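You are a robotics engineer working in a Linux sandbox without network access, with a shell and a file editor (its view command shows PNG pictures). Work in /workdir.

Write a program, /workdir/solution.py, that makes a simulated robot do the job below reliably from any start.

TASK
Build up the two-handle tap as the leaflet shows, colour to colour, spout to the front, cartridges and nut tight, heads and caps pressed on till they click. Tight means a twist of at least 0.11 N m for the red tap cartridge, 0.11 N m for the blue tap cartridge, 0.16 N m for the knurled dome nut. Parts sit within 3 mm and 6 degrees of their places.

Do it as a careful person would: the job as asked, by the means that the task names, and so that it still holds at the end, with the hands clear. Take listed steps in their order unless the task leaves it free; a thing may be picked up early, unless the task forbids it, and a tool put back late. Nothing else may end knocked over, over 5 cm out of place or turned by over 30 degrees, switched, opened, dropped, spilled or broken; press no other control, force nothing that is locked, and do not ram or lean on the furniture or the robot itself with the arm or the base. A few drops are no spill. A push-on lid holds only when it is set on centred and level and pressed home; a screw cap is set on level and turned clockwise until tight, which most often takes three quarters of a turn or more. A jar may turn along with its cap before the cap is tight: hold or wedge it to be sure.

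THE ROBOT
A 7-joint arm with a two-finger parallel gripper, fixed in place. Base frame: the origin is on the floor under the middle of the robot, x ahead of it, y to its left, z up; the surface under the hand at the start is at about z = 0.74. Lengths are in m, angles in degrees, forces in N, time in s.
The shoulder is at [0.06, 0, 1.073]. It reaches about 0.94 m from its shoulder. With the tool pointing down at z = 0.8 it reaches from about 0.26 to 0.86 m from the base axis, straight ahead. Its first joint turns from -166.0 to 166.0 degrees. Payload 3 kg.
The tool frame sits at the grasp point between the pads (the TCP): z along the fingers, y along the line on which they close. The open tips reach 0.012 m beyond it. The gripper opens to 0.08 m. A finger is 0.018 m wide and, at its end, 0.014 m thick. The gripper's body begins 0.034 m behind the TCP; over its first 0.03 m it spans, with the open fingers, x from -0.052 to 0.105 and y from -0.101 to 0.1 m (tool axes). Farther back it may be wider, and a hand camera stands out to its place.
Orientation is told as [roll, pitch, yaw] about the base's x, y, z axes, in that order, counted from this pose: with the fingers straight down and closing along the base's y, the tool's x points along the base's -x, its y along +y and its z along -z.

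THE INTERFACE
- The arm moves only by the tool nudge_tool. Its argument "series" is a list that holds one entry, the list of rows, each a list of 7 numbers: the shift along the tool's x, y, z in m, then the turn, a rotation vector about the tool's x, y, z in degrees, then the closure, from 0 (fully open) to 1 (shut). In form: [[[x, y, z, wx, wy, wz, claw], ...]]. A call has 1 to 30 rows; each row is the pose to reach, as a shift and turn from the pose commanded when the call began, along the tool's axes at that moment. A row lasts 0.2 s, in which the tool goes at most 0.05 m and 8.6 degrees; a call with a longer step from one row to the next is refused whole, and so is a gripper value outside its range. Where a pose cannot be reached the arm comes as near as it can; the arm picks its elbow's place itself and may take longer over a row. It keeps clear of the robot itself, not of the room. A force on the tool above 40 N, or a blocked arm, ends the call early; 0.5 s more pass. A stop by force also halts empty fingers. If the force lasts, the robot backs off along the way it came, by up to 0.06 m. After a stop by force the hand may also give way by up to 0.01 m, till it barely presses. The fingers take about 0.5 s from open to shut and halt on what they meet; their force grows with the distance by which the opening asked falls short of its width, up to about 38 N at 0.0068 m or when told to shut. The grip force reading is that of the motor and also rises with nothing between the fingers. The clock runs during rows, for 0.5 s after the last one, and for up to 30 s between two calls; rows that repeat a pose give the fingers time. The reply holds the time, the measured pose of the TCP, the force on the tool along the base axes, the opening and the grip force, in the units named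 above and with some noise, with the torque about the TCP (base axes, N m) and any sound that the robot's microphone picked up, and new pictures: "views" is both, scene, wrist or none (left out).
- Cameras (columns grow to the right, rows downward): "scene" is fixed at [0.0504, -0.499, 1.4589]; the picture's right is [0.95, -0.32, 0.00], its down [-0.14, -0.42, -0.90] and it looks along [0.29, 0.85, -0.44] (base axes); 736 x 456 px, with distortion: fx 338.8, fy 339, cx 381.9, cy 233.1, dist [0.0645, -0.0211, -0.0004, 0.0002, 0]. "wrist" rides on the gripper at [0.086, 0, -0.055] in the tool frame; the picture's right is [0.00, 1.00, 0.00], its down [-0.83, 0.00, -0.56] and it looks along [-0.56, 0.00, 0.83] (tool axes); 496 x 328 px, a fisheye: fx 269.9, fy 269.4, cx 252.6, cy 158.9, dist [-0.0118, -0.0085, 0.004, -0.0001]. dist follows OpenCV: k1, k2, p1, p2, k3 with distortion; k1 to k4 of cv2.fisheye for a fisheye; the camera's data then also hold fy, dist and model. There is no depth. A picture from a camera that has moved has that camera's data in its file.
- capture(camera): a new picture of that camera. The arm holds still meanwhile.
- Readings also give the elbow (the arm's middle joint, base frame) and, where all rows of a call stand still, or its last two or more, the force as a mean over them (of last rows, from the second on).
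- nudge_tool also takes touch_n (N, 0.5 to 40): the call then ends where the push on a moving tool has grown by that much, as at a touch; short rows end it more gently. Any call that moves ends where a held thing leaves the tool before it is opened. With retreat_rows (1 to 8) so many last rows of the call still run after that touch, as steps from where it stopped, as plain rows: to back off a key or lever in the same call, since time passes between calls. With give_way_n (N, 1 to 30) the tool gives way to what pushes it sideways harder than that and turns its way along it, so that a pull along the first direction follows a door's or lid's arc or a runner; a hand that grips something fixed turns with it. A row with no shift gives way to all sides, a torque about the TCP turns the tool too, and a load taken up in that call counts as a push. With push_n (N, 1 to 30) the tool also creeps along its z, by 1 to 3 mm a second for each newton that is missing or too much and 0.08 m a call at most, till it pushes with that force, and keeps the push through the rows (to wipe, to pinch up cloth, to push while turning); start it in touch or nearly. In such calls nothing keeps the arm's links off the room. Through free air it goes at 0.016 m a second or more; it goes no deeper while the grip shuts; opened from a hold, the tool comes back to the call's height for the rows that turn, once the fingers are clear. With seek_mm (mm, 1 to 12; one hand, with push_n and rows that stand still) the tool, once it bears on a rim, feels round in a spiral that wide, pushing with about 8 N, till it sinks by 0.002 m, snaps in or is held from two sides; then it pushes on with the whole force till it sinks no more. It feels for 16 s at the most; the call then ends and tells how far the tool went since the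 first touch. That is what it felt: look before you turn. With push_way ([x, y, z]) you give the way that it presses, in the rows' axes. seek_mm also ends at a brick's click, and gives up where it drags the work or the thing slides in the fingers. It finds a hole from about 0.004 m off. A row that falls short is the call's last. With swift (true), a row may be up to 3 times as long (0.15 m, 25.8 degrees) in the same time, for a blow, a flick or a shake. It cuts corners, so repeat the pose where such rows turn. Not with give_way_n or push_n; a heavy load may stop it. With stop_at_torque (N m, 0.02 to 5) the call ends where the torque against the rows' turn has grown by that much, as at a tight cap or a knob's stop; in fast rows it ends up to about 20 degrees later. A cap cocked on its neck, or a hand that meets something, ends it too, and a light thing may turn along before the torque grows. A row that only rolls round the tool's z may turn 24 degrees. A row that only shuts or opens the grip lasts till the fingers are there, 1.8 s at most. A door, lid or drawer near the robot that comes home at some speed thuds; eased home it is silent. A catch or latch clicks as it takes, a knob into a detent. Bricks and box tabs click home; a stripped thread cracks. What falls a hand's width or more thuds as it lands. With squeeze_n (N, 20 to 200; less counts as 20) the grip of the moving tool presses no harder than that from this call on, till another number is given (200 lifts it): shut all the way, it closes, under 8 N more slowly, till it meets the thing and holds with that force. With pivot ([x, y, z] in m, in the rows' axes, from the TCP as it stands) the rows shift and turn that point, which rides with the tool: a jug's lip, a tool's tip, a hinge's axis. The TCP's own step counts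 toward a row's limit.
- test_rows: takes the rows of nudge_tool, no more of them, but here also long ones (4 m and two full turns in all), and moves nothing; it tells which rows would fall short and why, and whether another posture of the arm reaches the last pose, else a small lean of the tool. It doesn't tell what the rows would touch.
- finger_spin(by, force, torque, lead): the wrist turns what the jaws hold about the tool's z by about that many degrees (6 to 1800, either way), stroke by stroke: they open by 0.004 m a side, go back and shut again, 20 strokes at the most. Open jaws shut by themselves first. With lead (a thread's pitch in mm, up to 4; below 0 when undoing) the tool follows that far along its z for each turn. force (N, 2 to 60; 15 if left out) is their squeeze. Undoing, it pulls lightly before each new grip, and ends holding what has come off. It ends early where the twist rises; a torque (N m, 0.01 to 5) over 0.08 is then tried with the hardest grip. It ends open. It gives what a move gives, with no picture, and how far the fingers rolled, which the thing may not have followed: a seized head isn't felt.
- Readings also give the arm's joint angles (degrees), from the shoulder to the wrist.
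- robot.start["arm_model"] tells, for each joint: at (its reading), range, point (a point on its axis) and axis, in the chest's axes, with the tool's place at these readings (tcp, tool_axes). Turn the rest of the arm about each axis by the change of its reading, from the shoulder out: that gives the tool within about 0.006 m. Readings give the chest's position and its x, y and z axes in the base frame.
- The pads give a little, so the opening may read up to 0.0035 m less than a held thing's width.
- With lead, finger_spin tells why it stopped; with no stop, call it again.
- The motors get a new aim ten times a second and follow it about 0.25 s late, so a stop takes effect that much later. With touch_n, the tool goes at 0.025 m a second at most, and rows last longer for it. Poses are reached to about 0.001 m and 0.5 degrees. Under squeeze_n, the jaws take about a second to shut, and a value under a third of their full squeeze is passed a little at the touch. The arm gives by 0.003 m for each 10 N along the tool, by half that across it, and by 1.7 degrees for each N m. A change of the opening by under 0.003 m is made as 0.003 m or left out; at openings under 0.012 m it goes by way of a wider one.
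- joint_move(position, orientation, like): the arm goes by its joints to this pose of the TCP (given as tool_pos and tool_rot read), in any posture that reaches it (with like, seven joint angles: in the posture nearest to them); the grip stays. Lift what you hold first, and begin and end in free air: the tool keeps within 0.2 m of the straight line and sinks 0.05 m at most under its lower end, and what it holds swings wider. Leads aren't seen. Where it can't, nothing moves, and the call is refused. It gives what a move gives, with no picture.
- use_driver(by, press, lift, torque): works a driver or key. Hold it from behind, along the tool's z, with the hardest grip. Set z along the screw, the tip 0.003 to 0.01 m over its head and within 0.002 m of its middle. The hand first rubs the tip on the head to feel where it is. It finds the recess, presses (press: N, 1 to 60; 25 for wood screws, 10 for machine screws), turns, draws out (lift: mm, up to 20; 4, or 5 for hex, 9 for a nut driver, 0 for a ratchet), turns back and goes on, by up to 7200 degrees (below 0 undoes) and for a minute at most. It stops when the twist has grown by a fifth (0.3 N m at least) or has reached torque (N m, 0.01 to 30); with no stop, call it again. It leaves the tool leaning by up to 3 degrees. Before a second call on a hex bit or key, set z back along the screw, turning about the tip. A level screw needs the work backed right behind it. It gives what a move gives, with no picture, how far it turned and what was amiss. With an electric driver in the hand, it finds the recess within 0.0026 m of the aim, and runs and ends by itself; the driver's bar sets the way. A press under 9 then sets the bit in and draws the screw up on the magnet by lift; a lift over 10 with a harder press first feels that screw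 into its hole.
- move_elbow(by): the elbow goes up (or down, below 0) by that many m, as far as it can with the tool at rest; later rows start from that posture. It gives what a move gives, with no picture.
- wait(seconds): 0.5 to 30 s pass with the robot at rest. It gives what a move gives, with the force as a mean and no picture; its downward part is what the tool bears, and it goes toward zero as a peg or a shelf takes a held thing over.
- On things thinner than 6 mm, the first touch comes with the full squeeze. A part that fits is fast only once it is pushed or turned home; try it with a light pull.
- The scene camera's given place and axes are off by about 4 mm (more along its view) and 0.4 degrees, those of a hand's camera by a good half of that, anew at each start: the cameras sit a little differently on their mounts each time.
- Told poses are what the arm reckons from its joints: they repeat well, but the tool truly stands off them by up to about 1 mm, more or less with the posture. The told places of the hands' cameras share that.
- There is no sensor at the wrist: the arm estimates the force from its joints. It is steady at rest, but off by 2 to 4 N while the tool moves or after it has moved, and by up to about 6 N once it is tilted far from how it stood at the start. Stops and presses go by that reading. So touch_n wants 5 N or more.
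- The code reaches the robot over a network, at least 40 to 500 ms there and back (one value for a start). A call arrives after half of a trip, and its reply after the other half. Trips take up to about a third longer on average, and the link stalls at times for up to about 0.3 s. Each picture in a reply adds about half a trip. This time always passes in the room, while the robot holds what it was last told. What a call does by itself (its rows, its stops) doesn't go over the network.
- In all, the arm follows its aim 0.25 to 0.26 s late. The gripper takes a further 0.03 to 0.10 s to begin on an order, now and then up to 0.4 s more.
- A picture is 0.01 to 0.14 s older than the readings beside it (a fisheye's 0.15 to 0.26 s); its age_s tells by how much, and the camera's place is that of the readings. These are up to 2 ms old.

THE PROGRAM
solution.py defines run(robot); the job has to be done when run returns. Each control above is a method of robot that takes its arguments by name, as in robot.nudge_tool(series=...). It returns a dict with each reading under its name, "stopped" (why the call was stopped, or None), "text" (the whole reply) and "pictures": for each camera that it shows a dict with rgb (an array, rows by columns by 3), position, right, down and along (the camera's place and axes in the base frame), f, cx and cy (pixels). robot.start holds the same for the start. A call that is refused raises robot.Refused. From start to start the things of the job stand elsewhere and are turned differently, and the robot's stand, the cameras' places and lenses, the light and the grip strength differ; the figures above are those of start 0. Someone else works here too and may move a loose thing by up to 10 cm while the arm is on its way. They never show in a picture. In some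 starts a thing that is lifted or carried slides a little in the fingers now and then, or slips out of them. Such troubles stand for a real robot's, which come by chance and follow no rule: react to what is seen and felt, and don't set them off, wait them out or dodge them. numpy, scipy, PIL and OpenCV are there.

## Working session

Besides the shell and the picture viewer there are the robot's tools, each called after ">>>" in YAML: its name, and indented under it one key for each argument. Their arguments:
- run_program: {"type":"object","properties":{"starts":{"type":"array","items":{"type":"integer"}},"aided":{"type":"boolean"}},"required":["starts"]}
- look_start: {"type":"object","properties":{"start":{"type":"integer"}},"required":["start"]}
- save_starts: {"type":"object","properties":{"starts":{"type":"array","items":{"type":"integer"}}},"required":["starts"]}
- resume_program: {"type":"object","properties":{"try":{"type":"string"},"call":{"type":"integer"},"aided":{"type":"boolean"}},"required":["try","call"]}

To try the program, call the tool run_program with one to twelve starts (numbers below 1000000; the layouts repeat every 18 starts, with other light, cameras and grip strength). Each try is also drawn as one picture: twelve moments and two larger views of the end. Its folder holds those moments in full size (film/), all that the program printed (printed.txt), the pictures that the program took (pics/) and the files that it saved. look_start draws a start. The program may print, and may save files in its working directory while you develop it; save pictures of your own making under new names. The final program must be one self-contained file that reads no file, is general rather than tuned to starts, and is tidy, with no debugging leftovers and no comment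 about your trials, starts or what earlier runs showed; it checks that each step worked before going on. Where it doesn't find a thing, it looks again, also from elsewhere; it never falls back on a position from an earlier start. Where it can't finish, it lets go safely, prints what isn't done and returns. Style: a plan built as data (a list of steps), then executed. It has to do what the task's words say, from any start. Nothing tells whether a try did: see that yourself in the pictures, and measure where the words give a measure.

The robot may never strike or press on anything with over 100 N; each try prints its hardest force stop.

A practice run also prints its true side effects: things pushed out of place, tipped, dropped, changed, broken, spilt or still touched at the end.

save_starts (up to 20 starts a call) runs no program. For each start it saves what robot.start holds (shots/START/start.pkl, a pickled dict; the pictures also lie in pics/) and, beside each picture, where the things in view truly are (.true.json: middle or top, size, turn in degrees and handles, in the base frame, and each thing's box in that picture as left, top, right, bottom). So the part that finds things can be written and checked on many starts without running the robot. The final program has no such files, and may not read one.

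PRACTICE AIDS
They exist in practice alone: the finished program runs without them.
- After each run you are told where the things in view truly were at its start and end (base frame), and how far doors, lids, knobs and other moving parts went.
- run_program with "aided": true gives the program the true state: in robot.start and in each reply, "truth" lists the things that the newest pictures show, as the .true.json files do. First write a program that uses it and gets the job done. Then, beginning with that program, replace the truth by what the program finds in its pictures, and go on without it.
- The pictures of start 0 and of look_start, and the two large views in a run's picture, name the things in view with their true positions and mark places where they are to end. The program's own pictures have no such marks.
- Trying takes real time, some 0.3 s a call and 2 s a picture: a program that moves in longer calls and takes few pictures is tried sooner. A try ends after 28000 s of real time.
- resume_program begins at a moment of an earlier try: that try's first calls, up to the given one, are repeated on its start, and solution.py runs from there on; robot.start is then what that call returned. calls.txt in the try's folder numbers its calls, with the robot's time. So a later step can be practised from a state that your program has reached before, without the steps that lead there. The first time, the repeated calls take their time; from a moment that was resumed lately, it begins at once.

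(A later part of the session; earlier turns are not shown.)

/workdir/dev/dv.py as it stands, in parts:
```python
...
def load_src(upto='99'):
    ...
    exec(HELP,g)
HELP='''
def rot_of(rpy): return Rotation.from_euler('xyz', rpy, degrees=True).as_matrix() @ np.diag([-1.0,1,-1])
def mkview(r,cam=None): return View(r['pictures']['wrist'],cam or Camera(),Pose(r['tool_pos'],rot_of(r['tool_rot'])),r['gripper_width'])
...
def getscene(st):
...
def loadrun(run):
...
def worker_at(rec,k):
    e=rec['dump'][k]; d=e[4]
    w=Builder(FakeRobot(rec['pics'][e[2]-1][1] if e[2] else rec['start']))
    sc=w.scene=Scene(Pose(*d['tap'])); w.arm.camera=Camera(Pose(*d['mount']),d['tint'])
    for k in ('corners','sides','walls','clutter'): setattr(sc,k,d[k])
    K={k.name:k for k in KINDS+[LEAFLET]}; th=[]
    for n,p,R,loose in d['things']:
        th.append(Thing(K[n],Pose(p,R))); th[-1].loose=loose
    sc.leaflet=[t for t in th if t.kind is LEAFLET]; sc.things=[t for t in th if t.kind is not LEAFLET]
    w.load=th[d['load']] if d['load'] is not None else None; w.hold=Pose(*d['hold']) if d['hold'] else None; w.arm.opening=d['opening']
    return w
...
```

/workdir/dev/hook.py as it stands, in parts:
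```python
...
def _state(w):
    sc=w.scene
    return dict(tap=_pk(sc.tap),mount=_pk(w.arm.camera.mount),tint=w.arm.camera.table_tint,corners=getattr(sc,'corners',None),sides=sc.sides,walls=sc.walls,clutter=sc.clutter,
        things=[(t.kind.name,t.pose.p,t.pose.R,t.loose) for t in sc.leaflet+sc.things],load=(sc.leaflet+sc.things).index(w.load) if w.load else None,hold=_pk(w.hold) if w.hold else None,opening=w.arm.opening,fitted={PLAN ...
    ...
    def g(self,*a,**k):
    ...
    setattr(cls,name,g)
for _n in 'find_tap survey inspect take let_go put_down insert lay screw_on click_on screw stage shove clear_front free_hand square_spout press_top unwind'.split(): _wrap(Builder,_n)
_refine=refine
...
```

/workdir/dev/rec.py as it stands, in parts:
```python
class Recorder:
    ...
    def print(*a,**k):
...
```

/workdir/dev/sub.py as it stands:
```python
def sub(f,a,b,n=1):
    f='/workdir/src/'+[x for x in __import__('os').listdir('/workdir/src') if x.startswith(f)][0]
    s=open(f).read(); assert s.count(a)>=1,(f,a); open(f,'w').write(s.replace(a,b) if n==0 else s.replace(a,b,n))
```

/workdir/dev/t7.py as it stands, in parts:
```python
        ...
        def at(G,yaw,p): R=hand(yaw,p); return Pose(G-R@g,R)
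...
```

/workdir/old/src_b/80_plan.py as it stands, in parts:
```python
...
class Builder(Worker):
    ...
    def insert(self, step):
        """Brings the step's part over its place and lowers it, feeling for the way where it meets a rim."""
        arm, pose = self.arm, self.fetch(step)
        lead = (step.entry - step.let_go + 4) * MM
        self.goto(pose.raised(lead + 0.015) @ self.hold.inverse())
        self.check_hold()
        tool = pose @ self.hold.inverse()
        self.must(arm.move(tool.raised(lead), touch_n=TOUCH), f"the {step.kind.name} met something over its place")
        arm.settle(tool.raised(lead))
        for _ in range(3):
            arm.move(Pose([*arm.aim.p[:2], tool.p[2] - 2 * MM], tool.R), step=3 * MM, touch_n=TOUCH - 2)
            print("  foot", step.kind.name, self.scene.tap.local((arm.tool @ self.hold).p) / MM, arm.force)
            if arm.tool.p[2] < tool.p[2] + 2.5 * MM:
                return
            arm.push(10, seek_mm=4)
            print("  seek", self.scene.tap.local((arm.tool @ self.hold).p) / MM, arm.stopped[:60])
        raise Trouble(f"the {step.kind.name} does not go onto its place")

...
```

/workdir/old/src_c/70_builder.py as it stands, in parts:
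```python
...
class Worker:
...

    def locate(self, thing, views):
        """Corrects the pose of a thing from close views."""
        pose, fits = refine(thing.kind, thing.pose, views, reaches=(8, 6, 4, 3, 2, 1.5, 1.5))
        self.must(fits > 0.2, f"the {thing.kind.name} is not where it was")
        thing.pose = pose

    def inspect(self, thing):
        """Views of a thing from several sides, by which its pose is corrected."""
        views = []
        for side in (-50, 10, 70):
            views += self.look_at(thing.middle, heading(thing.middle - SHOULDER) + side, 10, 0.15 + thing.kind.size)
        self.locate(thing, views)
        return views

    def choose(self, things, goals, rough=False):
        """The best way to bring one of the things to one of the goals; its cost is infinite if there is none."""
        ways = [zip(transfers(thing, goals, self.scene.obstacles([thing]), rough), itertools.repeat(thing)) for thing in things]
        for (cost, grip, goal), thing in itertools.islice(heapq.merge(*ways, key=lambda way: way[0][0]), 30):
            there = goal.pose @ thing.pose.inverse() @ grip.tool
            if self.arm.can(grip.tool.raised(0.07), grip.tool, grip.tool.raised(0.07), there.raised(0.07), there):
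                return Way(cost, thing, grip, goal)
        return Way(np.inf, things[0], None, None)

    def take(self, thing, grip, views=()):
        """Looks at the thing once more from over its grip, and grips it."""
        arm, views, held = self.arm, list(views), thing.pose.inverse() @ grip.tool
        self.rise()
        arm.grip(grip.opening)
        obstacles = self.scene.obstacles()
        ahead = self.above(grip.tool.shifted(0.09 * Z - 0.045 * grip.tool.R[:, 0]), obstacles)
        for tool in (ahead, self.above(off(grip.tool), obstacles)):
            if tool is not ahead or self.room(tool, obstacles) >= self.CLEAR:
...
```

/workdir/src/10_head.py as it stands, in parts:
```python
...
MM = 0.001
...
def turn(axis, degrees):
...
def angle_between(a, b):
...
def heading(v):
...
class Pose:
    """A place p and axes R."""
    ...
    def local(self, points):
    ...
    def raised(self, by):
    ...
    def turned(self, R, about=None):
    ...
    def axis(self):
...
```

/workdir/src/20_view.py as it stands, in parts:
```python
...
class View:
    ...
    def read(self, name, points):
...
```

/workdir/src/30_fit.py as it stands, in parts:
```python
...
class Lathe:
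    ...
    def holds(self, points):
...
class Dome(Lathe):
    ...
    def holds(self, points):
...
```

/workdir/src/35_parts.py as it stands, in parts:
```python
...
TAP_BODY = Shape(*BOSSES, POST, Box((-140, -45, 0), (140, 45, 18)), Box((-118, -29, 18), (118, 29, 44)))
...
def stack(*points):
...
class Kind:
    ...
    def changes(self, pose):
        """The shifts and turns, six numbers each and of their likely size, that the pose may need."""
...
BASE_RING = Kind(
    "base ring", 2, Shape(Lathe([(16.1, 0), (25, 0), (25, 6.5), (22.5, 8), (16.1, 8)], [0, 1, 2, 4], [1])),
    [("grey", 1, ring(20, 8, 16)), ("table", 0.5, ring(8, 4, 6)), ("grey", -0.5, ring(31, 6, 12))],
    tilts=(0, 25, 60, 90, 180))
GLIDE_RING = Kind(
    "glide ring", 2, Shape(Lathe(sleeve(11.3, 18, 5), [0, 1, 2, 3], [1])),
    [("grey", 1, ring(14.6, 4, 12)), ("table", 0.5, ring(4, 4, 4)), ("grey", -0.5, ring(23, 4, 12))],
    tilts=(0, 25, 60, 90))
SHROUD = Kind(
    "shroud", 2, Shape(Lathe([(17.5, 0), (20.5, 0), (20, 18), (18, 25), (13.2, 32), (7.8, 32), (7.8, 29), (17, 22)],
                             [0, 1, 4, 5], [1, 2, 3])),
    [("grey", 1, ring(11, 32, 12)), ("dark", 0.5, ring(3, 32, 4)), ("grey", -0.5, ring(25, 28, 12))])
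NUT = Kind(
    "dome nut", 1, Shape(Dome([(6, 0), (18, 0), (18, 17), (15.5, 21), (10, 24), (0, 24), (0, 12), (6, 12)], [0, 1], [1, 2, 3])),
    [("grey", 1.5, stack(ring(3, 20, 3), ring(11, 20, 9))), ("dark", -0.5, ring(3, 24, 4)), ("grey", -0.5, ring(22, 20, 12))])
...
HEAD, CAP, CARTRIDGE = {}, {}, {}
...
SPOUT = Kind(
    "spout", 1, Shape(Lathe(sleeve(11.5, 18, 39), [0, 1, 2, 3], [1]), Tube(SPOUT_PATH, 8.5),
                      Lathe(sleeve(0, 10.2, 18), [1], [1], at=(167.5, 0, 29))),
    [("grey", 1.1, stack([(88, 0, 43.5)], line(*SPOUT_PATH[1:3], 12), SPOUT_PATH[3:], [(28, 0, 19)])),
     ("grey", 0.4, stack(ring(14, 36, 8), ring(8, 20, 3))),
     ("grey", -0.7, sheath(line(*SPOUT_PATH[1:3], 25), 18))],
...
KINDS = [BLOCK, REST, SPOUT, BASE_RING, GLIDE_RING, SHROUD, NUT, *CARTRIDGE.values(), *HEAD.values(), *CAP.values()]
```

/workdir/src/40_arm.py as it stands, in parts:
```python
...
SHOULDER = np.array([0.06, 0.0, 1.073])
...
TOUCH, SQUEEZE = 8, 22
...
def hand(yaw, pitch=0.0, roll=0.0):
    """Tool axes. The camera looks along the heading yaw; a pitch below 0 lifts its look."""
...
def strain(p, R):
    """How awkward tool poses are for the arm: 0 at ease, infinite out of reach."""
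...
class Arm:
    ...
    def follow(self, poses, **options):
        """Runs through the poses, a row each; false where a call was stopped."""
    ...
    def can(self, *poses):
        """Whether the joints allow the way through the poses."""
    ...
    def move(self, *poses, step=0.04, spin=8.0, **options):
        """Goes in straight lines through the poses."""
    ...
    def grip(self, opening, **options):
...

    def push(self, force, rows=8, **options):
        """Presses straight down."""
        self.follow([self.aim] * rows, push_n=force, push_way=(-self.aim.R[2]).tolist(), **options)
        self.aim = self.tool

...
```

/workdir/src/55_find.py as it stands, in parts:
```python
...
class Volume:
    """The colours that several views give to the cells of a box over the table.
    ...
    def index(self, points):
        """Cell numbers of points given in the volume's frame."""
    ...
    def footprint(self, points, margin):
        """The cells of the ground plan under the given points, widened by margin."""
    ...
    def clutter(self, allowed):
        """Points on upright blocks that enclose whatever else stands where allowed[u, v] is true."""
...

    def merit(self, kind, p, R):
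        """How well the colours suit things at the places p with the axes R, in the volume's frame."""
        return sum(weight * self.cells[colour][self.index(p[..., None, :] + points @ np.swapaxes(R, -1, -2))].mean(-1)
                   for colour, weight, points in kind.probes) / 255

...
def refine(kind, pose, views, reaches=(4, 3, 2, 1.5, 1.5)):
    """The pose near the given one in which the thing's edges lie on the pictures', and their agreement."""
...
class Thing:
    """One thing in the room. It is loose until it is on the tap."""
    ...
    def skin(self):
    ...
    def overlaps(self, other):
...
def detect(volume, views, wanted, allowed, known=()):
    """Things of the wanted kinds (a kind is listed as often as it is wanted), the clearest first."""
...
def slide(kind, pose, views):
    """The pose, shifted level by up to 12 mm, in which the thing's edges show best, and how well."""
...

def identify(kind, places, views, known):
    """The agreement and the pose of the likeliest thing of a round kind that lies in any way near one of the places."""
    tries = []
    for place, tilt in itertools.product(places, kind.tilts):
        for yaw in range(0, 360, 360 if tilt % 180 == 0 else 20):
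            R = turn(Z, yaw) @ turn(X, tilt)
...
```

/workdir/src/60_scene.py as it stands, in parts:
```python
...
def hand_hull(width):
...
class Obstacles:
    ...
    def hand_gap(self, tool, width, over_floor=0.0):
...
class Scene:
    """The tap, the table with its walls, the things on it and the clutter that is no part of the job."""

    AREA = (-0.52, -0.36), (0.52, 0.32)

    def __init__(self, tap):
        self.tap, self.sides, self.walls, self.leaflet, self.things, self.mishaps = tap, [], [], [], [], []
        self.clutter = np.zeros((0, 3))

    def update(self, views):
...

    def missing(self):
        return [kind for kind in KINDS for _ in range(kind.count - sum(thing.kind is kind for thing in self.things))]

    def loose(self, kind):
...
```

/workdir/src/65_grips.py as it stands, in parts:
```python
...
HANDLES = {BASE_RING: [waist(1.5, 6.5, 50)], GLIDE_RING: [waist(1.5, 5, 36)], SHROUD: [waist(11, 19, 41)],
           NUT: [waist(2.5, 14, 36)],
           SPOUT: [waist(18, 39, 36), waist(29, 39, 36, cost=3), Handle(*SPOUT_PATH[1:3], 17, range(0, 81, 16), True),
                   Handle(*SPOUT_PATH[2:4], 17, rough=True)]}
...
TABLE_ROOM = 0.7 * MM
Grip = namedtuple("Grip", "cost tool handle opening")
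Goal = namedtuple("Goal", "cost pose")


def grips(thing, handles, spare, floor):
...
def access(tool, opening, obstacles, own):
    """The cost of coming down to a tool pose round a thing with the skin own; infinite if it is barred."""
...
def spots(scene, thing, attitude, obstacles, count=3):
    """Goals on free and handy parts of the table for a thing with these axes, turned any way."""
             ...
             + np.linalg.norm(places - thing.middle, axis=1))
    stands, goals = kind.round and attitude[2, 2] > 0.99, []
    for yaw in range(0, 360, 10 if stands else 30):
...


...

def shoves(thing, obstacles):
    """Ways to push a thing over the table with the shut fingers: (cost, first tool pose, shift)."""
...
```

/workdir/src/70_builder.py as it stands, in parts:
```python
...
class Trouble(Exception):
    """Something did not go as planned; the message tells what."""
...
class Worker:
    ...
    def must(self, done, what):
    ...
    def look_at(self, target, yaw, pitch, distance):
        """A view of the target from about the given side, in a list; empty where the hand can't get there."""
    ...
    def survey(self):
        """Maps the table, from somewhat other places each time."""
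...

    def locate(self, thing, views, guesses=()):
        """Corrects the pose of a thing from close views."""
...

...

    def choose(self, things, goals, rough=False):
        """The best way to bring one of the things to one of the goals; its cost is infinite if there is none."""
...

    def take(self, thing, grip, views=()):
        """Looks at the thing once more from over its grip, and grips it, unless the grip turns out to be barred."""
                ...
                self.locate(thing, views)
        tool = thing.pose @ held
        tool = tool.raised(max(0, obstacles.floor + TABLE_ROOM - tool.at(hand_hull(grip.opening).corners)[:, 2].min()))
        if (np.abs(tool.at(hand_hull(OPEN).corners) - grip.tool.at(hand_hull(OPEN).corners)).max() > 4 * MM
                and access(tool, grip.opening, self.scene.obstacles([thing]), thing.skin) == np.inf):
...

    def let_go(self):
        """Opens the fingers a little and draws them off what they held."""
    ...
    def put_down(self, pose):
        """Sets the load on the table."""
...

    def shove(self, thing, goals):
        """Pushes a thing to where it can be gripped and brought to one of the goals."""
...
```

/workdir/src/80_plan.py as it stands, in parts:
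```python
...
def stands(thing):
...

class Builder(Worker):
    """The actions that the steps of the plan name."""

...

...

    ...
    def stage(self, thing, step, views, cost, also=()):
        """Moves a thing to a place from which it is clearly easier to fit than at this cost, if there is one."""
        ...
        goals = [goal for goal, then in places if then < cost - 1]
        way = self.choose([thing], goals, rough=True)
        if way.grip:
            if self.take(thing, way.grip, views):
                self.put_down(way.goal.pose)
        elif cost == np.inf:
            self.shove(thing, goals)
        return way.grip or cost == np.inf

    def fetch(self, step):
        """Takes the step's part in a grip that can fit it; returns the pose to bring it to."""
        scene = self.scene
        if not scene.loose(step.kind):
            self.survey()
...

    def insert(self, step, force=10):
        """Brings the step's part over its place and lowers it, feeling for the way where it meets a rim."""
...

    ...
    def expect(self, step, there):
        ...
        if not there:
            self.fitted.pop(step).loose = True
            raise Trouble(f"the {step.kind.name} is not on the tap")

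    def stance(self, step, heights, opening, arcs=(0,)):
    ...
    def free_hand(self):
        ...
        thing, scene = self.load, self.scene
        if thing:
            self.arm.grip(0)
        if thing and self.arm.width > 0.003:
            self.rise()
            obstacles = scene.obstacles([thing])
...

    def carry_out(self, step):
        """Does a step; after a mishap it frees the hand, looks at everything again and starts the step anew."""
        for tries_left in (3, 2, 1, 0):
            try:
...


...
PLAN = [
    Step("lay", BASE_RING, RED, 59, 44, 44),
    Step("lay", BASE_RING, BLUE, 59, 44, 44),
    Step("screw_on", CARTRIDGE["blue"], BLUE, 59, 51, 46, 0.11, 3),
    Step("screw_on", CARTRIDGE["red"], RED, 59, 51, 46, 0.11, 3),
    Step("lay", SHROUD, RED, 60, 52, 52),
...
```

View /workdir/dev/m.png

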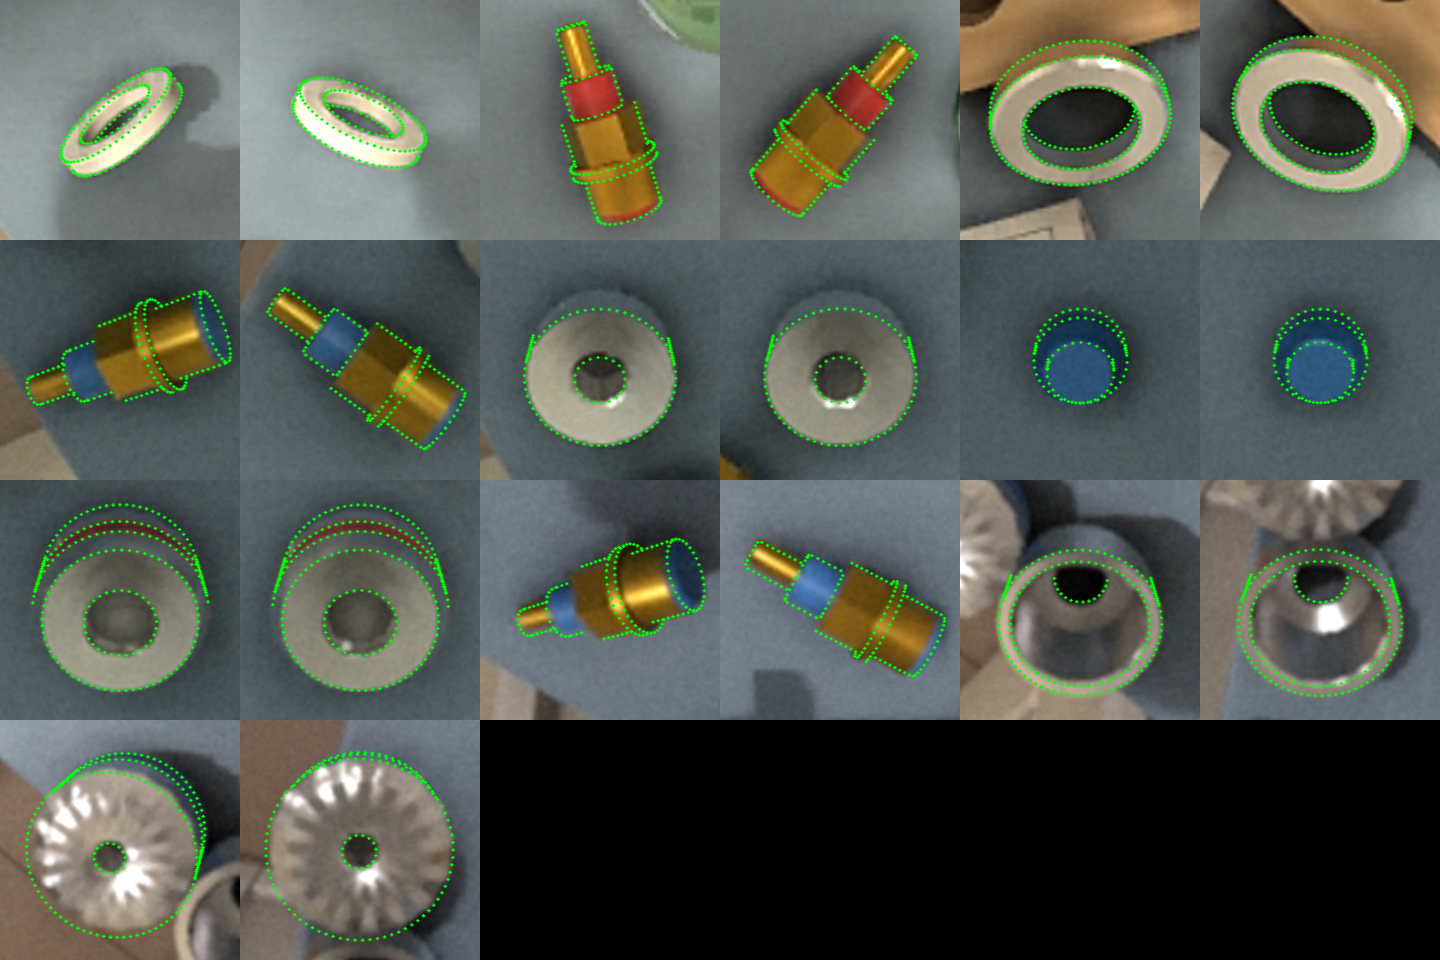

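```bash
cd /workdir/dev; cat > _e.py <<'E'
from sub import sub
import re
s=open('/workdir/src/55_find.py').read()
i=s.index('def identify')
s=s[:i]+'''def tumbles(kind, places, views, known):
    """Likely poses of a round thing that lies in any way near one of the places."""
    poses = []
    for tilt in kind.tilts:
        tries = []
        for place, yaw in itertools.product(places, range(0, 360, 20 if tilt % 180 else 360)):
            R = turn(Z, yaw) @ turn(X, tilt)
            origin = place - (R @ kind.middle) * [1, 1, 0] - Z * (kind.shape.skin @ R[2]).min()
            tries.append(slide(kind, Pose(origin, R), views))
        clear = (pose for _, pose in sorted(tries, key=lambda t: -t[0])
                 if not any(Thing(kind, pose).overlaps(other) for other in known))
        poses += itertools.islice(clear, 3)
    return poses
'''
open('/workdir/src/55_find.py','w').write(s)
sub('55','''    def merit(self, kind, p, R):''','''    def patches(self, colour, allowed):
        """Places on the table, 20 mm apart, near which the colour shows where allowed[u, v] is true."""
        plan = (self.cells[colour][..., :14] > 140).any(2) & allowed
        squares, counts = np.unique(np.argwhere(plan) // 10, axis=0, return_counts=True)
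        return self.frame.at(self.low + np.pad(squares[counts > 15] * 10 + 4.5, ((0, 0), (0, 1))) * self.CELL)

    def merit(self, kind, p, R):''')
sub('60','''    """The tap, the table with its walls, the things on it and the clutter that is no part of the job."""
''','''    """The tap, the table with its walls, the things on it and the clutter that is no part of the job.

    falls tells, for each kind of thing that may have fallen, where the hand was at that time.
    """
''')
sub('60','''        self.clutter = np.zeros((0, 3))
''','''        self.clutter, self.falls = np.zeros((0, 3)), {}
''')
sub('60','''    def missing(self):''','''    def recognise(self, thing, views, reach):
        """How well the views show the thing, lying in any way within reach of its place, and its pose."""
        kind, middle = thing.kind, self.tap.local(thing.middle)[:2]
        volume = Volume(views, self.tap, middle - reach, middle + reach)
        others = [other for other in self.things if other is not thing]
        free = volume.footprint(self.corners, 0)
        for other in (*self.leaflet, *(other for other in others if other.kind in HANDLES)):
            free &= ~volume.footprint(other.skin, 0.002)
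        if kind.round:
            places = volume.patches(kind.probes[0][0], free)
            props = stack(self.tap.at(TAP_BODY.skin), *(other.skin for other in others if other.kind not in HANDLES))
            under = cKDTree(props[:, :2]).query_ball_point(places[:, :2], 0.007)
            places = [[*place[:2], props[near, 2].max(initial=place[2])] for place, near in zip(places, under)]
            guesses = tumbles(kind, places, views, others)
        else:
            guesses = [other.pose for other in detect(volume, views, [kind], free, others)]
        results = [refine(kind, pose, views, (6, 4, 3, 2, 2, 1.5, 1.5)) for pose in (thing.pose, *guesses)]
        DEBUG[:] = results
        return max(results, key=lambda result: result[1] - 0.01 * len(kind.changes(result[0])))

    def suspects(self, kind):
        """Places at which a thing that isn't on the map may lie: where it fell, and the clutter."""
        start = self.falls.get(kind, self.tap.p)
        places = [start] * (kind in self.falls)
        for point in sorted(self.clutter, key=lambda point: np.linalg.norm(point - start)):
            if all(np.linalg.norm((point - place)[:2]) > 0.08 for place in places):
                places.append(point)
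        return [np.array([*place[:2], self.tap.p[2]]) for place in places[:10]]

    def missing(self):''')
sub('60','''"""How well the views show the thing, lying in any way within reach of its place, and its pose."""''','''"""The thing's pose, in any attitude within reach of its place, and how well the views agree with it."""''')
sub('65','''kind.round and attitude[2, 2] > 0.99, []''','''kind.round and abs(attitude[2, 2]) > 0.99, []''')
sub('65','''def shoves(thing, obstacles):''','''def tipped(tool, pivot, degrees):
    """The tool pose turned about the line on which the fingers close, through a point in the tool's frame."""
    return tool.turned(turn(tool.R[:, 1], degrees), tool.at(pivot))


def over_table(tool, floor, by=TABLE_ROOM):
    return tool.raised(max(0, floor + by - tool.at(hand_hull(0.04).corners)[:, 2].min()))


def swings(thing, obstacles):
    """Ways to turn a toppled round thing toward upright where it lies, the cheapest first.

    The pads take it with their corners, so that it can be made to pivot between them.
    """
    kind, handle, tilt, floor = thing.kind, HANDLES[thing.kind][0], angle_between(thing.pose.axis, Z), obstacles.floor
    inverted, pivots = tilt > 135, tilt > 115 and kind not in CAP.values()
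    point = thing.pose.at(Z * (3 * MM if pivots else handle.points[0 if inverted else -5, 2]))
    if np.linalg.norm((obstacles.points - point)[:, :2], axis=1).min() < kind.size + 8 * MM:
        return
    options, opening = [], handle.width + 10 * MM
    for first, end in ((-36, 50), (-30, 50), (-22, 50), (50, -36), (44, -36), (36, -36)):
        arc, pivot = np.clip(end - first, -tilt, tilt), np.array([-5 * np.sign(first), 0, 8.5]) * MM
        if abs(arc) < (80 if inverted else min(tilt - 22, 80)):
            continue
        for yaw in range(0, 360, 10) if inverted else [heading(-arc * thing.pose.axis)]:
            tool = Pose(point - hand(yaw, first) @ pivot, hand(yaw, first))
            low = tool.raised(floor + kind.shape.pieces[0].radius - point[2] - 3 * MM * pivots)
            sweep = [tipped(low, pivot, arc * t) for t in (1, 0.8, 0.6, 0.4, 0.15)]
            sweep = sweep if pivots else [over_table(pose, floor) for pose in sweep]
            cost = sum(strain(pose.p, pose.R) for pose in (tool, sweep[0])) - abs(arc) / 10
            if over_table(tool, floor).p[2] < tool.p[2] + 1.2 * MM and cost < np.inf:
                options.append(Swing(Grip(cost, over_table(tool, floor), handle, opening), pivot, arc, pivots, sweep))
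    for option in sorted(options, key=lambda option: option.grip.cost):
        if (all(obstacles.hand_gap(pose, opening) > 0 for pose in option.sweep)
                and access(option.grip.tool, opening, obstacles, thing.skin) < 4):
            yield option


def shoves(thing, obstacles):''')
sub('65','''Goal = namedtuple("Goal", "cost pose")
''','''Goal = namedtuple("Goal", "cost pose")
Swing = namedtuple("Swing", "grip pivot arc pivots sweep")
''')
sub('40','''    def push(self, force, rows=8, **options):
        """Presses straight down."""
        self.follow([self.aim] * rows, push_n''','''    def push(self, force, poses=(), **options):
        """Presses straight down, standing still or while running through the poses."""
        self.follow(poses or [self.aim] * 8, push_n''')
s=open('/workdir/src/70_builder.py').read()
i,j=s.index('    def locate('),s.index('    def choose(')
s=s[:i]+'''    def locate(self, thing, views):
        """Corrects the pose of a thing from close views."""
        pose, fits = refine(thing.kind, thing.pose, views, (8, 6, 4, 3, 2, 1.5, 1.5))
        self.must(fits > 0.2, f"the {thing.kind.name} is not where it was")
        thing.pose = pose

    def inspect(self, thing, reach=0.04, least=0.3):
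        """Views from several sides by which the thing's pose is found anew; none if it is not there."""
        views, reach = [], reach + thing.kind.size
        for side, pitch in ((-60, 10), (-5, 0), (50, 10), (105, 0)):
            views += self.look_at(thing.middle, heading(thing.middle - SHOULDER) + side, pitch, 0.12 + 0.8 * reach)
        pose, fits = self.scene.recognise(thing, views, reach) if views else (None, 0)
        print("  inspect", thing.kind.name, len(views), round(fits, 2), [(round(angle_between(p.axis, Z)), round(f, 2)) for p, f in sorted(DEBUG, key=lambda r: -r[1])[:7]])
        if fits < least:
            return []
        thing.pose = pose
        return views

    def search(self, kind):
        """Looks for a thing that isn't on the map: closely at likely places, and then all over the table."""
        scene = self.scene
        for place in scene.suspects(kind):
            thing = Thing(kind, Pose(place))
            if self.inspect(thing, 0.09, 0.4):
                scene.clutter = scene.clutter[cKDTree(thing.skin[:, :2]).query(scene.clutter[:, :2])[0] > 0.012]
                scene.things.append(thing)
                scene.falls.setdefault(kind, place)
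                return
        self.survey()

'''+s[j:]
open('/workdir/src/70_builder.py','w').write(s)
sub('70','''        tool = thing.pose @ held
        tool = tool.raised(max(0, obstacles.floor + TABLE_ROOM - tool.at(hand_hull(grip.opening).corners)[:, 2].min()))
''','''        tool = over_table(thing.pose @ held, obstacles.floor, grip.opening)
''')
sub('65','''def over_table(tool, floor, by=TABLE_ROOM):
    return tool.raised(max(0, floor + by - tool.at(hand_hull(0.04).corners)[:, 2].min()))''','''def over_table(tool, floor, opening=0.04):
    return tool.raised(max(0, floor + TABLE_ROOM - tool.at(hand_hull(opening).corners)[:, 2].min()))''')
sub('70','''    def shove(self, thing, goals):''','''    def shift(self, thing, goals, views):
        """Moves a thing to one of the goals on the table; false if there is no grip for that."""
        way = self.choose([thing], goals, rough=True)
        if way.grip and self.take(thing, way.grip, views):
            self.put_down(way.goal.pose)
        return way.grip is not None

    def tip(self, pivot, arc):
        """Lifts the load, turns it by arc about the pivot and lowers it till it or the fingers touch."""
        arm = self.arm
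        lifted = arm.aim.raised(0.02)
        self.must(arm.move(lifted) and arm.follow([tipped(lifted, pivot, arc * t) for t in np.linspace(0, 1, 14)]),
                  "the hand could not swing")
        arm.move(over_table(arm.aim.raised(-0.06), self.scene.tap.p[2]), step=3 * MM, touch_n=TOUCH - 1)

    def turn_over(self, thing, views):
        """Turns a toppled thing by a quarter. One that is still on its side then is pressed on the table
        while the hand swings back, and is turned by another quarter."""
        arm, scene, obstacles = self.arm, self.scene, self.scene.obstacles([thing])
        swing = next((swing for swing in itertools.islice(swings(thing, obstacles), 12)
                      if arm.can(swing.grip.tool.raised(0.07), swing.grip.tool, swing.sweep[0])), None)
        if not swing:
            goals = [goal for goal in spots(scene, thing, thing.pose.R, obstacles, 10)
                     if np.linalg.norm(goal.pose.p - thing.pose.p) > 0.02
                     and next(swings(Thing(thing.kind, goal.pose), obstacles), None)]
            if not self.shift(thing, goals, views):
                self.shove(thing, goals)
        elif self.take(thing, swing.grip, views):
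            self.tip(swing.pivot, swing.arc)
            if swing.pivots:
                arm.push(10)
                arm.push(10, [tipped(arm.aim, swing.pivot, -swing.arc * t) for t in np.linspace(0, 0.9, 20)])
                self.tip(swing.pivot, 0.9 * swing.arc)
            self.let_go()
            thing.pose = Pose([*thing.middle[:2], scene.tap.p[2]])

    def shove(self, thing, goals):''')
sub('80','''        way = self.choose([thing], goals, rough=True)
        if way.grip:
            if self.take(thing, way.grip, views):
                self.put_down(way.goal.pose)
        elif cost == np.inf:
            self.shove(thing, goals)
        return way.grip or cost == np.inf
''','''        moved = self.shift(thing, goals, views)
        if not moved and cost == np.inf:
            self.shove(thing, goals)
        return moved or cost == np.inf
''')
s=open('/workdir/src/80_plan.py').read()
i,j=s.index('        scene = self.scene\n        if not scene.loose(step.kind)'),s.index('    def insert(')
s=s[:i]+'''        scene, kind = self.scene, step.kind
        for _ in range(3):
            if not scene.loose(kind):
                self.search(kind)
        for _ in range(9):
            things, views = scene.loose(kind), []
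            self.must(things, f"no {kind.name} is in sight")
            things = [thing for thing in things if stands(thing)] or things[:1]
            if kind in scene.falls or not stands(things[0]):
                things, views = things[:1], self.inspect(things[0])
                if not views:
                    scene.things.remove(things[0])
                    self.search(kind)
                    continue
            if toppled(things[0]):
                scene.falls[kind] = things[0].middle
                self.turn_over(things[0], views)
                continue
            way = self.choose(things, step.goals(scene.tap))
            if way.cost < self.EASY or not self.stage(way.thing, step, views, way.cost):
                if self.take(way.thing, way.grip, views):
                    return way.goal.pose
        raise Trouble(f"the {kind.name} can't be brought to a good place")

'''+s[j:]
open('/workdir/src/80_plan.py','w').write(s)
sub('80','''        for _ in range(3):
            if not scene.loose(kind):
                self.search(kind)
''','''        if not scene.loose(kind):
            self.search(kind)
''')
sub('80','''class Builder(Worker):''','''def toppled(thing):
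    """Whether a thing lies in a way that no single move of the hand can put right."""
    return thing.kind.round and thing.kind not in CARTRIDGE.values() and thing.pose.axis[2] < 0.75


class Builder(Worker):''')
sub('80','''        if thing:
            self.arm.grip(0)
''','''        if thing:
            scene.falls[thing.kind] = self.arm.tool.p
            self.arm.grip(0)
''')
sub('80','''            self.fitted.pop(step).loose = True
''','''            self.fitted.pop(step).loose = True
            self.scene.falls[step.kind] = self.arm.tool.p
''')
sub('80','for tries_left in (3, 2, 1, 0):','for tries_left in range(5, -1, -1):')
E
python _e.py; sed -i 's/^DUMP=\[\]/DUMP=[]; DEBUG=[]/; s/find_tap survey inspect take/find_tap survey inspect search turn_over take/' hook.py
sed -i "s/    return dict(tap=_pk(sc.tap),/    return dict(falls={k.name:p for k,p in sc.falls.items()},tap=_pk(sc.tap),/" hook.py
sed -i "s/    w.load=th\[d\['load'\]\] if/    sc.falls={K[n]:p for n,p in d.get('falls',{}).items()}\n    w.load=th[d['load']] if/" state.py dv.py
sed -i "s/^HELP='''$/HELP='''\nDEBUG=[]/" dv.py
cat > f2.py <<'E'
from dv import *; load_src()
K={k.name:k for k in KINDS}
# 1. false positives on the bare tap, 2. room for swings
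for st in (9,3):
    sc,V,T=getscene(st); V=V[:5]
    for kind in (BASE_RING,GLIDE_RING,SHROUD,NUT,HEAD['red'],CAP['blue'],CARTRIDGE['red']):
        t0=time.time(); p,f=sc.recognise(Thing(kind,Pose(sc.tap.at([0.03,-0.03,0]))),V[:4],0.12)
        print(st,kind.name,round(f,2),round(angle_between(p.axis,Z)),sc.tap.local(p.p)*1e3,round(time.time()-t0))
E
cat > f3.py <<'E'
from dv import *; load_src()
for st in range(18):
    sc,V,T=getscene(st); out=[]
    sc.things=[t for t in sc.things if t.kind not in (BASE_RING,*CARTRIDGE.values())]
    for kind,tilt in ((SHROUD,180),(NUT,180),(HEAD['red'],180),(HEAD['red'],90),(CAP['red'],180),(CAP['red'],90)):
        if kind is NUT: sc.things=[t for t in sc.things if t.kind not in (SHROUD,GLIDE_RING,SPOUT)]+[Thing(SPOUT,PLAN[8].pose(sc.tap,49))]
        thing=sc.loose(kind)[0]; ob=sc.obstacles([thing]); t0=time.time()
        G=spots(sc,thing,turn(X,tilt),ob,10)
        if tilt==180: G=list({tuple(g.pose.p.round(3)):g for g in G}.values())
        n=sum(next(swings(Thing(kind,g.pose),ob),None) is not None for g in G)
        out.append(f'{kind.name}{tilt} {n}/{len(G)} {time.time()-t0:.0f}s')
    print(st,*out,sep=' | ')
E
OMP_NUM_THREADS=1 python f2.py & OMP_NUM_THREADS=1 python f3.py > o1.txt; wait; cat o1.txt
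```

```text
9 base ring 0.47 54 [72.7  37.42 30.03] 18
9 glide ring 0.49 85 [-85.05 -33.65  35.2 ] 15
9 shroud 0.4 0 [90.34 -8.75 44.  ] 13
9 dome nut 0.51 31 [-86.88 -12.12  48.56] 7
9 red head 0.38 180 [-95.56  -8.79  72.  ] 14
9 blue cap 0.42 0 [88.08 -8.48 44.  ] 1
9 red cartridge 0.38 102 [85.09 -3.77 60.13] 3
3 base ring 0.44 53 [37.69 36.59 31.14] 21
3 glide ring 0.5 61 [84.88 28.38 30.99] 16
3 shroud 0.4 0 [95.12 -7.66 44.  ] 14
3 dome nut 0.64 18 [-85.77  -1.71  44.  ] 10
3 red head 0.42 19 [95.17 -6.77 48.26] 16
3 blue cap 0.54 37 [100.59  -4.04  50.82] 1
3 red cartridge 0.4 0 [-0.13  1.15 44.  ] 3
0 | shroud180 3/10 0s | dome nut180 2/14 1s | red head180 4/10 1s | red head90 14/120 1s | red cap180 2/10 1s | red cap90 7/120 1s
1 | shroud180 2/10 0s | dome nut180 12/19 1s | red head180 4/10 1s | red head90 23/120 0s | red cap180 4/10 1s | red cap90 13/120 1s
2 | shroud180 4/10 0s | dome nut180 4/13 1s | red head180 4/10 1s | red head90 17/120 1s | red cap180 3/10 1s | red cap90 15/120 1s
3 | shroud180 5/10 0s | dome nut180 4/14 1s | red head180 5/10 1s | red head90 28/120 1s | red cap180 5/10 1s | red cap90 23/120 1s
4 | shroud180 4/10 0s | dome nut180 1/12 1s | red head180 4/10 1s | red head90 7/120 0s | red cap180 2/10 1s | red cap90 7/120 0s
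5 | shroud180 2/10 0s | dome nut180 4/12 1s | red head180 5/10 0s | red head90 19/120 0s | red cap180 5/10 1s | red cap90 14/120 0s
6 | shroud180 2/10 0s | dome nut180 1/14 1s | red head180 4/10 1s | red head90 6/120 0s | red cap180 1/10 1s | red cap90 4/120 0s
7 | shroud180 4/10 0s | dome nut180 3/15 1s | red head180 5/10 1s | red head90 20/120 1s | red cap180 5/10 1s | red cap90 21/120 1s
8 | shroud180 3/10 0s | dome nut180 2/22 1s | red head180 3/10 1s | red head90 19/120 0s | red cap180 1/10 1s | red cap90 11/120 1s
9 | shroud180 2/10 0s | dome nut180 2/11 1s | red head180 4/10 1s | red head90 13/120 1s | red cap180 2/10 1s | red cap90 8/120 1s
10 | shroud180 4/10 0s | dome nut180 8/15 1s | red head180 6/10 0s | red head90 33/120 1s | red cap180 6/10 1s | red cap90 28/120 1s
11 | shroud180 4/10 0s | dome nut180 2/10 0s | red head180 4/10 1s | red head90 22/120 0s | red cap180 3/10 1s | red cap90 21/120 1s
12 | shroud180 2/10 0s | dome nut180 2/13 1s | red head180 4/10 1s | red head90 12/120 0s | red cap180 3/10 1s | red cap90 10/120 1s
13 | shroud180 5/10 0s | dome nut180 2/10 0s | red head180 3/10 1s | red head90 13/120 0s | red cap180 3/10 1s | red cap90 13/120 0s
14 | shroud180 2/10 0s | dome nut180 5/13 1s | red head180 3/10 0s | red head90 17/120 0s | red cap180 4/10 1s | red cap90 12/120 0s
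15 | shroud180 4/10 0s | dome nut180 5/14 1s | red head180 5/10 1s | red head90 28/120 0s | red cap180 6/10 1s | red cap90 24/120 0s
16 | shroud180 2/10 0s | dome nut180 3/12 0s | red head180 4/10 0s | red head90 5/120 0s | red cap180 1/10 1s | red cap90 5/120 0s
17 | shroud180 5/10 0s | dome nut180 6/16 1s | red head180 4/10 1s | red head90 18/120 0s | red cap180 3/10 1s | red cap90 14/120 1s
```

```bash
cd /workdir/dev; cat > _e.py <<'E'
from sub import sub
sub('55','''def tumbles(kind, places, views, known):
    """Likely poses of a round thing that lies in any way near one of the places."""''','''def tumbles(kind, places, views, possible):
    """Likely poses, among the possible ones, of a round thing that lies in any way near one of the places."""''')
sub('55','''        clear = (pose for _, pose in sorted(tries, key=lambda t: -t[0])
                 if not any(Thing(kind, pose).overlaps(other) for other in known))
        poses += itertools.islice(clear, 3)
''','''        poses += itertools.islice(filter(possible, (pose for _, pose in sorted(tries, key=lambda t: -t[0]))), 3)
''')
sub('60','''        free = volume.footprint(self.corners, 0)
        for other in (*self.leaflet, *(other''','''
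        def possible(pose):
            skin = self.tap.local(pose.at(kind.shape.skin))
            sunk = np.any([skin[:, 2] < -2 * MM] + [piece.holds(skin + MM * Z) for piece in TAP_BODY.pieces], 0)
            return sunk.mean() < 0.03 and not any(Thing(kind, pose).overlaps(other) for other in others)

        def doubt(pose):
            raised = pose.at(kind.shape.skin)[:, 2].min() > self.tap.p[2] + 6 * MM
            return 0.01 * len(kind.changes(pose)) + 0.1 * (raised and kind.round) + (not possible(pose))

        free = volume.footprint(self.corners, 0)
        for other in (*self.leaflet, *(other''')
sub('60','tumbles(kind, places, views, others)','tumbles(kind, places, views, possible)')
sub('60','''        DEBUG[:] = results
        return max(results, key=lambda result: result[1] - 0.01 * len(kind.changes(result[0])))
''','''        DEBUG[:] = results
        return max(((pose, fits - doubt(pose)) for pose, fits in results), key=lambda result: result[1])
''')
sub('70','''            goals = [goal for goal in spots(scene, thing, thing.pose.R, obstacles, 10)
                     if np.linalg.norm(goal.pose.p - thing.pose.p) > 0.02
                     and next(swings(Thing(thing.kind, goal.pose), obstacles), None)]
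''','''            goals, roomy = [], {}
            for goal in spots(scene, thing, thing.pose.R, obstacles, 10):
                key = *goal.pose.p.round(3), *goal.pose.axis.round(2)
                if key not in roomy:
                    roomy[key] = next(swings(Thing(thing.kind, goal.pose), obstacles), None)
                if roomy[key] and np.linalg.norm(goal.pose.p - thing.pose.p) > 0.02:
                    goals.append(Goal(goal.cost + roomy[key].grip.cost + 9, goal.pose))
''')
E
python _e.py
cat > f4.py <<'E'
from dv import *; load_src()
K={k.name:k for k in KINDS}
for run in sys.argv[1:]:
    rec=loadrun(run); D=rec['dump']
    for k,e in enumerate(D):
        if e[0] in ('inspect','take'):
            k2=next((j for j in range(k,len(D)) if D[j][0]=='/'+e[0]),None)
            if k2 is None: continue
            w=worker_at(rec,k); w2=worker_at(rec,k2); kind=K[e[3][0]]
            V=[mkview(rec['pics'][i][1],w.arm.camera) for i in range(e[2],D[k2][2])]
            if len(V)<2: continue
            ths=w.scene.loose(kind); th=min(ths,key=lambda t:np.linalg.norm(t.middle-V[-1].tool.p))
            ref=min(w2.scene.loose(kind),key=lambda t:np.linalg.norm(t.middle-th.middle)); t0=time.time()
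            p,f=w.scene.recognise(th,V,0.04+kind.size)
            tl=round(angle_between(p.axis,Z)); other=max([g for q,g in DEBUG if abs(angle_between(q.axis,Z)-tl)>30]+[0])
            print(run,e[0],kind.name,len(V),'tilt',tl,round(angle_between(ref.pose.axis,Z)),'fit',round(f,2),'next',round(other,2),'d',(p.at(kind.middle)-ref.middle)*1e3,round(time.time()-t0))
E
OMP_NUM_THREADS=1 python f2.py > o1.txt & OMP_NUM_THREADS=1 python f4.py 035_start5 036_start2 036_start3; wait; cat o1.txt
```

```text
035_start5 take base ring 2 tilt 0 0 fit 0.67 next 0.68 d [0. 0. 0.] 6
035_start5 take base ring 2 tilt 0 0 fit 0.58 next 0.57 d [-0. -0.  0.] 2
035_start5 take blue cartridge 2 tilt 0 0 fit 0.62 next 0.38 d [0.   0.01 0.  ] 1
035_start5 inspect red cartridge 3 tilt 102 102 fit 0.57 next 0.42 d [-0.77 -0.09  1.53] 1
035_start5 inspect red cartridge 3 tilt 102 102 fit 0.57 next 0.41 d [-6.41  5.98  1.61] 1
035_start5 take red cartridge 18 tilt 102 102 fit 0.59 next 0.52 d [-0.48 -0.45  1.53] 6
035_start5 inspect red cartridge 3 tilt 102 102 fit 0.59 next 0.48 d [ 0.01 -0.    0.  ] 1
035_start5 take red cartridge 2 tilt 102 102 fit 0.6 next 0.5 d [-0.04 -0.17  0.  ] 1
035_start5 inspect red cartridge 3 tilt 102 102 fit 0.62 next 0.48 d [ 0.02 -0.01  0.  ] 1
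035_start5 take red cartridge 2 tilt 102 102 fit 0.57 next 0.44 d [-0.28  0.63 -0.07] 1
035_start5 take shroud 2 tilt 0 0 fit 0.4 next 0.25 d [-0. -0.  0.] 2
035_start5 take shroud 2 tilt 0 0 fit 0.44 next 0.19 d [ 0.   -0.01  0.  ] 1
035_start5 take glide ring 2 tilt 0 0 fit 0.72 next 0.56 d [0.02 0.05 0.  ] 2
035_start5 take red head 2 tilt 0 0 fit 0.5 next 0.35 d [ 0. -0.  0.] 2
035_start5 take blue head 2 tilt 0 0 fit 0.47 next 0.26 d [-0.01 -0.02  0.  ] 1
035_start5 inspect spout 3 tilt 2 2 fit 0.56 next 0 d [ 0.   -0.   -0.01] 2
035_start5 take spout 2 tilt 1 1 fit 0.61 next 0 d [-0.04  0.4  -0.93] 1
035_start5 take glide ring 2 tilt 0 0 fit 0.75 next 0.6 d [0.04 0.08 0.  ] 1
035_start5 take dome nut 2 tilt 0 0 fit 0.55 next 0.45 d [0.02 0.09 0.  ] 1
035_start5 take red head 2 tilt 0 0 fit 0.49 next 0.37 d [-0.01  0.    0.  ] 2
035_start5 take blue head 2 tilt 0 0 fit 0.47 next 0.29 d [ 0. -0.  0.] 2
035_start5 take red cap 2 tilt 0 0 fit 0.64 next 0.65 d [ 0. -0.  0.] 1
035_start5 take blue cap 2 tilt 0 0 fit 0.62 next 0.61 d [-0. -0.  0.] 1
036_start2 take base ring 2 tilt 0 0 fit 0.57 next 0.55 d [-0. -0.  0.] 2
036_start2 take base ring 2 tilt 0 0 fit 0.61 next 0.6 d [-0. -0.  0.] 3
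036_start2 take blue cartridge 2 tilt 0 0 fit 0.62 next 0.32 d [ 0. -0.  0.] 1
036_start2 inspect red cartridge 3 tilt 102 102 fit 0.6 next 0.46 d [-0.11 -0.62  1.53] 1
036_start2 take red cartridge 2 tilt 102 102 fit 0.58 next 0.46 d [-0.54 -0.82  1.53] 1
036_start2 inspect red cartridge 3 tilt 102 102 fit 0.61 next 0.38 d [-0.04  0.06 -0.07] 1
036_start2 take red cartridge 2 tilt 102 102 fit 0.61 next 0.5 d [-1.61  1.2  -0.07] 1
036_start2 inspect red cartridge 3 tilt 102 102 fit 0.61 next 0.37 d [-0.17 -0.34  1.53] 1
036_start2 take red cartridge 2 tilt 102 102 fit 0.6 next 0.45 d [-0.36  0.16  1.53] 1
036_start2 take shroud 2 tilt 0 0 fit 0.44 next 0.21 d [ 0.01 -0.01  0.  ] 1
036_start2 take shroud 2 tilt 0 0 fit 0.49 next 0.47 d [ 0.01 -0.    0.  ] 2
036_start2 take glide ring 2 tilt 0 0 fit 0.75 next 0.6 d [0. 0. 0.] 1
036_start2 take glide ring 2 tilt 0 0 fit 0.73 next 0.6 d [ 0. -0.  0.] 2
036_start2 take red head 2 tilt 0 0 fit 0.52 next 0.37 d [-0.  0.  0.] 1
036_start2 take blue cap 2 tilt 0 0 fit 0.65 next 0.63 d [ 0. -0.  0.] 1
036_start2 inspect spout 2 tilt 16 16 fit 0.59 next 0 d [ 0.01 -0.   -0.01] 2
036_start2 take spout 2 tilt 16 17 fit 0.59 next 0 d [-0.34 -0.58  1.03] 1
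036_start2 inspect spout 2 tilt 17 17 fit 0.6 next 0 d [-0.02 -0.03  0.05] 2
036_start2 take spout 2 tilt 17 17 fit 0.55 next 0 d [-0.34 -0.53  1.24] 1
036_start2 inspect spout 2 tilt 16 16 fit 0.6 next 0 d [-0.01 -0.01  0.04] 2
036_start2 take spout 2 tilt 16 17 fit 0.58 next 0 d [-0.45 -0.69  0.69] 1
036_start2 inspect spout 2 tilt 16 16 fit 0.59 next 0 d [-0.  0. -0.] 2
036_start2 take spout 2 tilt 16 17 fit 0.58 next 0 d [-0.41 -0.57  0.92] 1
036_start2 inspect spout 2 tilt 17 17 fit 0.59 next 0 d [ 0.03  0.03 -0.06] 2
036_start2 take spout 2 tilt 16 17 fit 0.58 next 0 d [-0.41 -0.59  1.04] 1
036_start2 inspect spout 2 tilt 16 16 fit 0.59 next 0 d [-0.   -0.    0.01] 2
036_start2 take spout 2 tilt 16 17 fit 0.59 next 0 d [-0.44 -0.57  1.  ] 1
036_start2 inspect spout 2 tilt 17 17 fit 0.59 next 0 d [ 0. -0.  0.] 2
036_start2 take spout 2 tilt 18 17 fit 0.56 next 0 d [-0.36 -0.11 -1.15] 1
036_start2 inspect spout 2 tilt 17 17 fit 0.58 next 0 d [-0.01 -0.    0.01] 2
036_start2 inspect spout 3 tilt 11 11 fit 0.47 next 0 d [ 0.  0. -0.] 1
036_start2 take spout 2 tilt 12 11 fit 0.53 next 0 d [ 0.43 -0.16  0.38] 1
036_start2 take glide ring 2 tilt 0 0 fit 0.73 next 0.56 d [-0. -0.  0.] 1
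036_start2 take dome nut 2 tilt 0 0 fit 0.53 next 0.37 d [-0.04  0.04  0.  ] 1
036_start2 take red head 2 tilt 0 0 fit 0.53 next 0.37 d [-0.  0.  0.] 1
036_start2 take blue head 2 tilt 0 0 fit 0.51 next 0.33 d [0. 0. 0.] 1
036_start2 take red cap 2 tilt 0 0 fit 0.67 next 0.68 d [-0. -0.  0.] 1
036_start2 take blue cap 2 tilt 0 0 fit 0.66 next 0.63 d [-0.  0.  0.] 1
036_start3 take base ring 2 tilt 0 0 fit 0.5 next 0.51 d [ 0. -0.  0.] 4
036_start3 take base ring 2 tilt 0 0 fit 0.59 next 0.58 d [-0. -0.  0.] 3
036_start3 take blue cartridge 2 tilt 0 0 fit 0.59 next 0.32 d [-0.01 -0.01  0.  ] 1
036_start3 take red cartridge 2 tilt 0 0 fit 0.57 next 0.35 d [0. 0. 0.] 1
036_start3 take shroud 2 tilt 0 0 fit 0.39 next 0.19 d [-0.    0.03  0.  ] 1
036_start3 take shroud 2 tilt 0 0 fit 0.42 next 0.25 d [-0.02  0.02  0.  ] 1
036_start3 take glide ring 2 tilt 0 0 fit 0.7 next 0.55 d [0.03 0.06 0.  ] 2
036_start3 take glide ring 2 tilt 0 0 fit 0.69 next 0.61 d [0.03 0.06 0.  ] 3
036_start3 take red cap 2 tilt 0 0 fit 0.66 next 0.64 d [-0.01 -0.05  0.  ] 1
036_start3 take blue cap 2 tilt 0 0 fit 0.6 next 0.59 d [-0. -0.  0.] 1
036_start3 inspect spout 3 tilt 1 1 fit 0.5 next 0 d [-0. -0. -0.] 1
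036_start3 inspect spout 3 tilt 13 13 fit -0.61 next 0 d [-0.01 -0.01  0.03] 2
036_start3 take spout 2 tilt 12 13 fit 0.5 next 0 d [0.02 0.17 0.88] 1
036_start3 take glide ring 15 tilt 0 0 fit 0.54 next 0.38 d [-0.1  -0.09  0.  ] 6
036_start3 take glide ring 2 tilt 0 0 fit 0.7 next 0.59 d [0.03 0.06 0.  ] 1
036_start3 take dome nut 2 tilt 0 0 fit 0.45 next 0.39 d [-0.02 -0.01  0.  ] 2
036_start3 take red head 2 tilt 0 0 fit 0.47 next 0.39 d [-0.01 -0.03  0.  ] 1
036_start3 take blue head 2 tilt 0 0 fit 0.44 next 0.28 d [ 0.   -0.01  0.  ] 2
036_start3 take red cap 2 tilt 0 0 fit 0.64 next 0.66 d [ 0.01 -0.01  0.  ] 1
036_start3 take blue cap 2 tilt 0 0 fit 0.61 next 0.61 d [-0.01  0.01  0.  ] 1
9 base ring 0.31 54 [72.7  37.42 30.03] 17
9 glide ring 0.31 0 [-86.84   1.76  58.8 ] 13
9 shroud 0.2 0 [-79.54 -12.6   58.8 ] 12
9 dome nut 0.31 94 [-95.63   5.25  75.99] 8
9 red head 0.21 0 [-87.1 -12.7  58.8] 13
9 blue cap 0.16 98 [ 80.39 -31.66  29.72] 1
9 red cartridge 0.22 63 [-96.31   5.73  60.35] 2
3 base ring 0.3 51 [45.07 39.05 28.45] 18
3 glide ring 0.33 0 [-91.04   4.31  58.8 ] 14
3 shroud 0.28 180 [32.57 62.17 32.  ] 12
3 dome nut 0.35 95 [95.76  6.98 74.77] 8
3 red head 0.22 0 [-86.65 -12.49  58.8 ] 14
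3 blue cap 0.25 71 [ 80.31 -47.83  29.88] 1
3 red cartridge 0.22 102 [ 76.95 -11.84  74.93] 2
```

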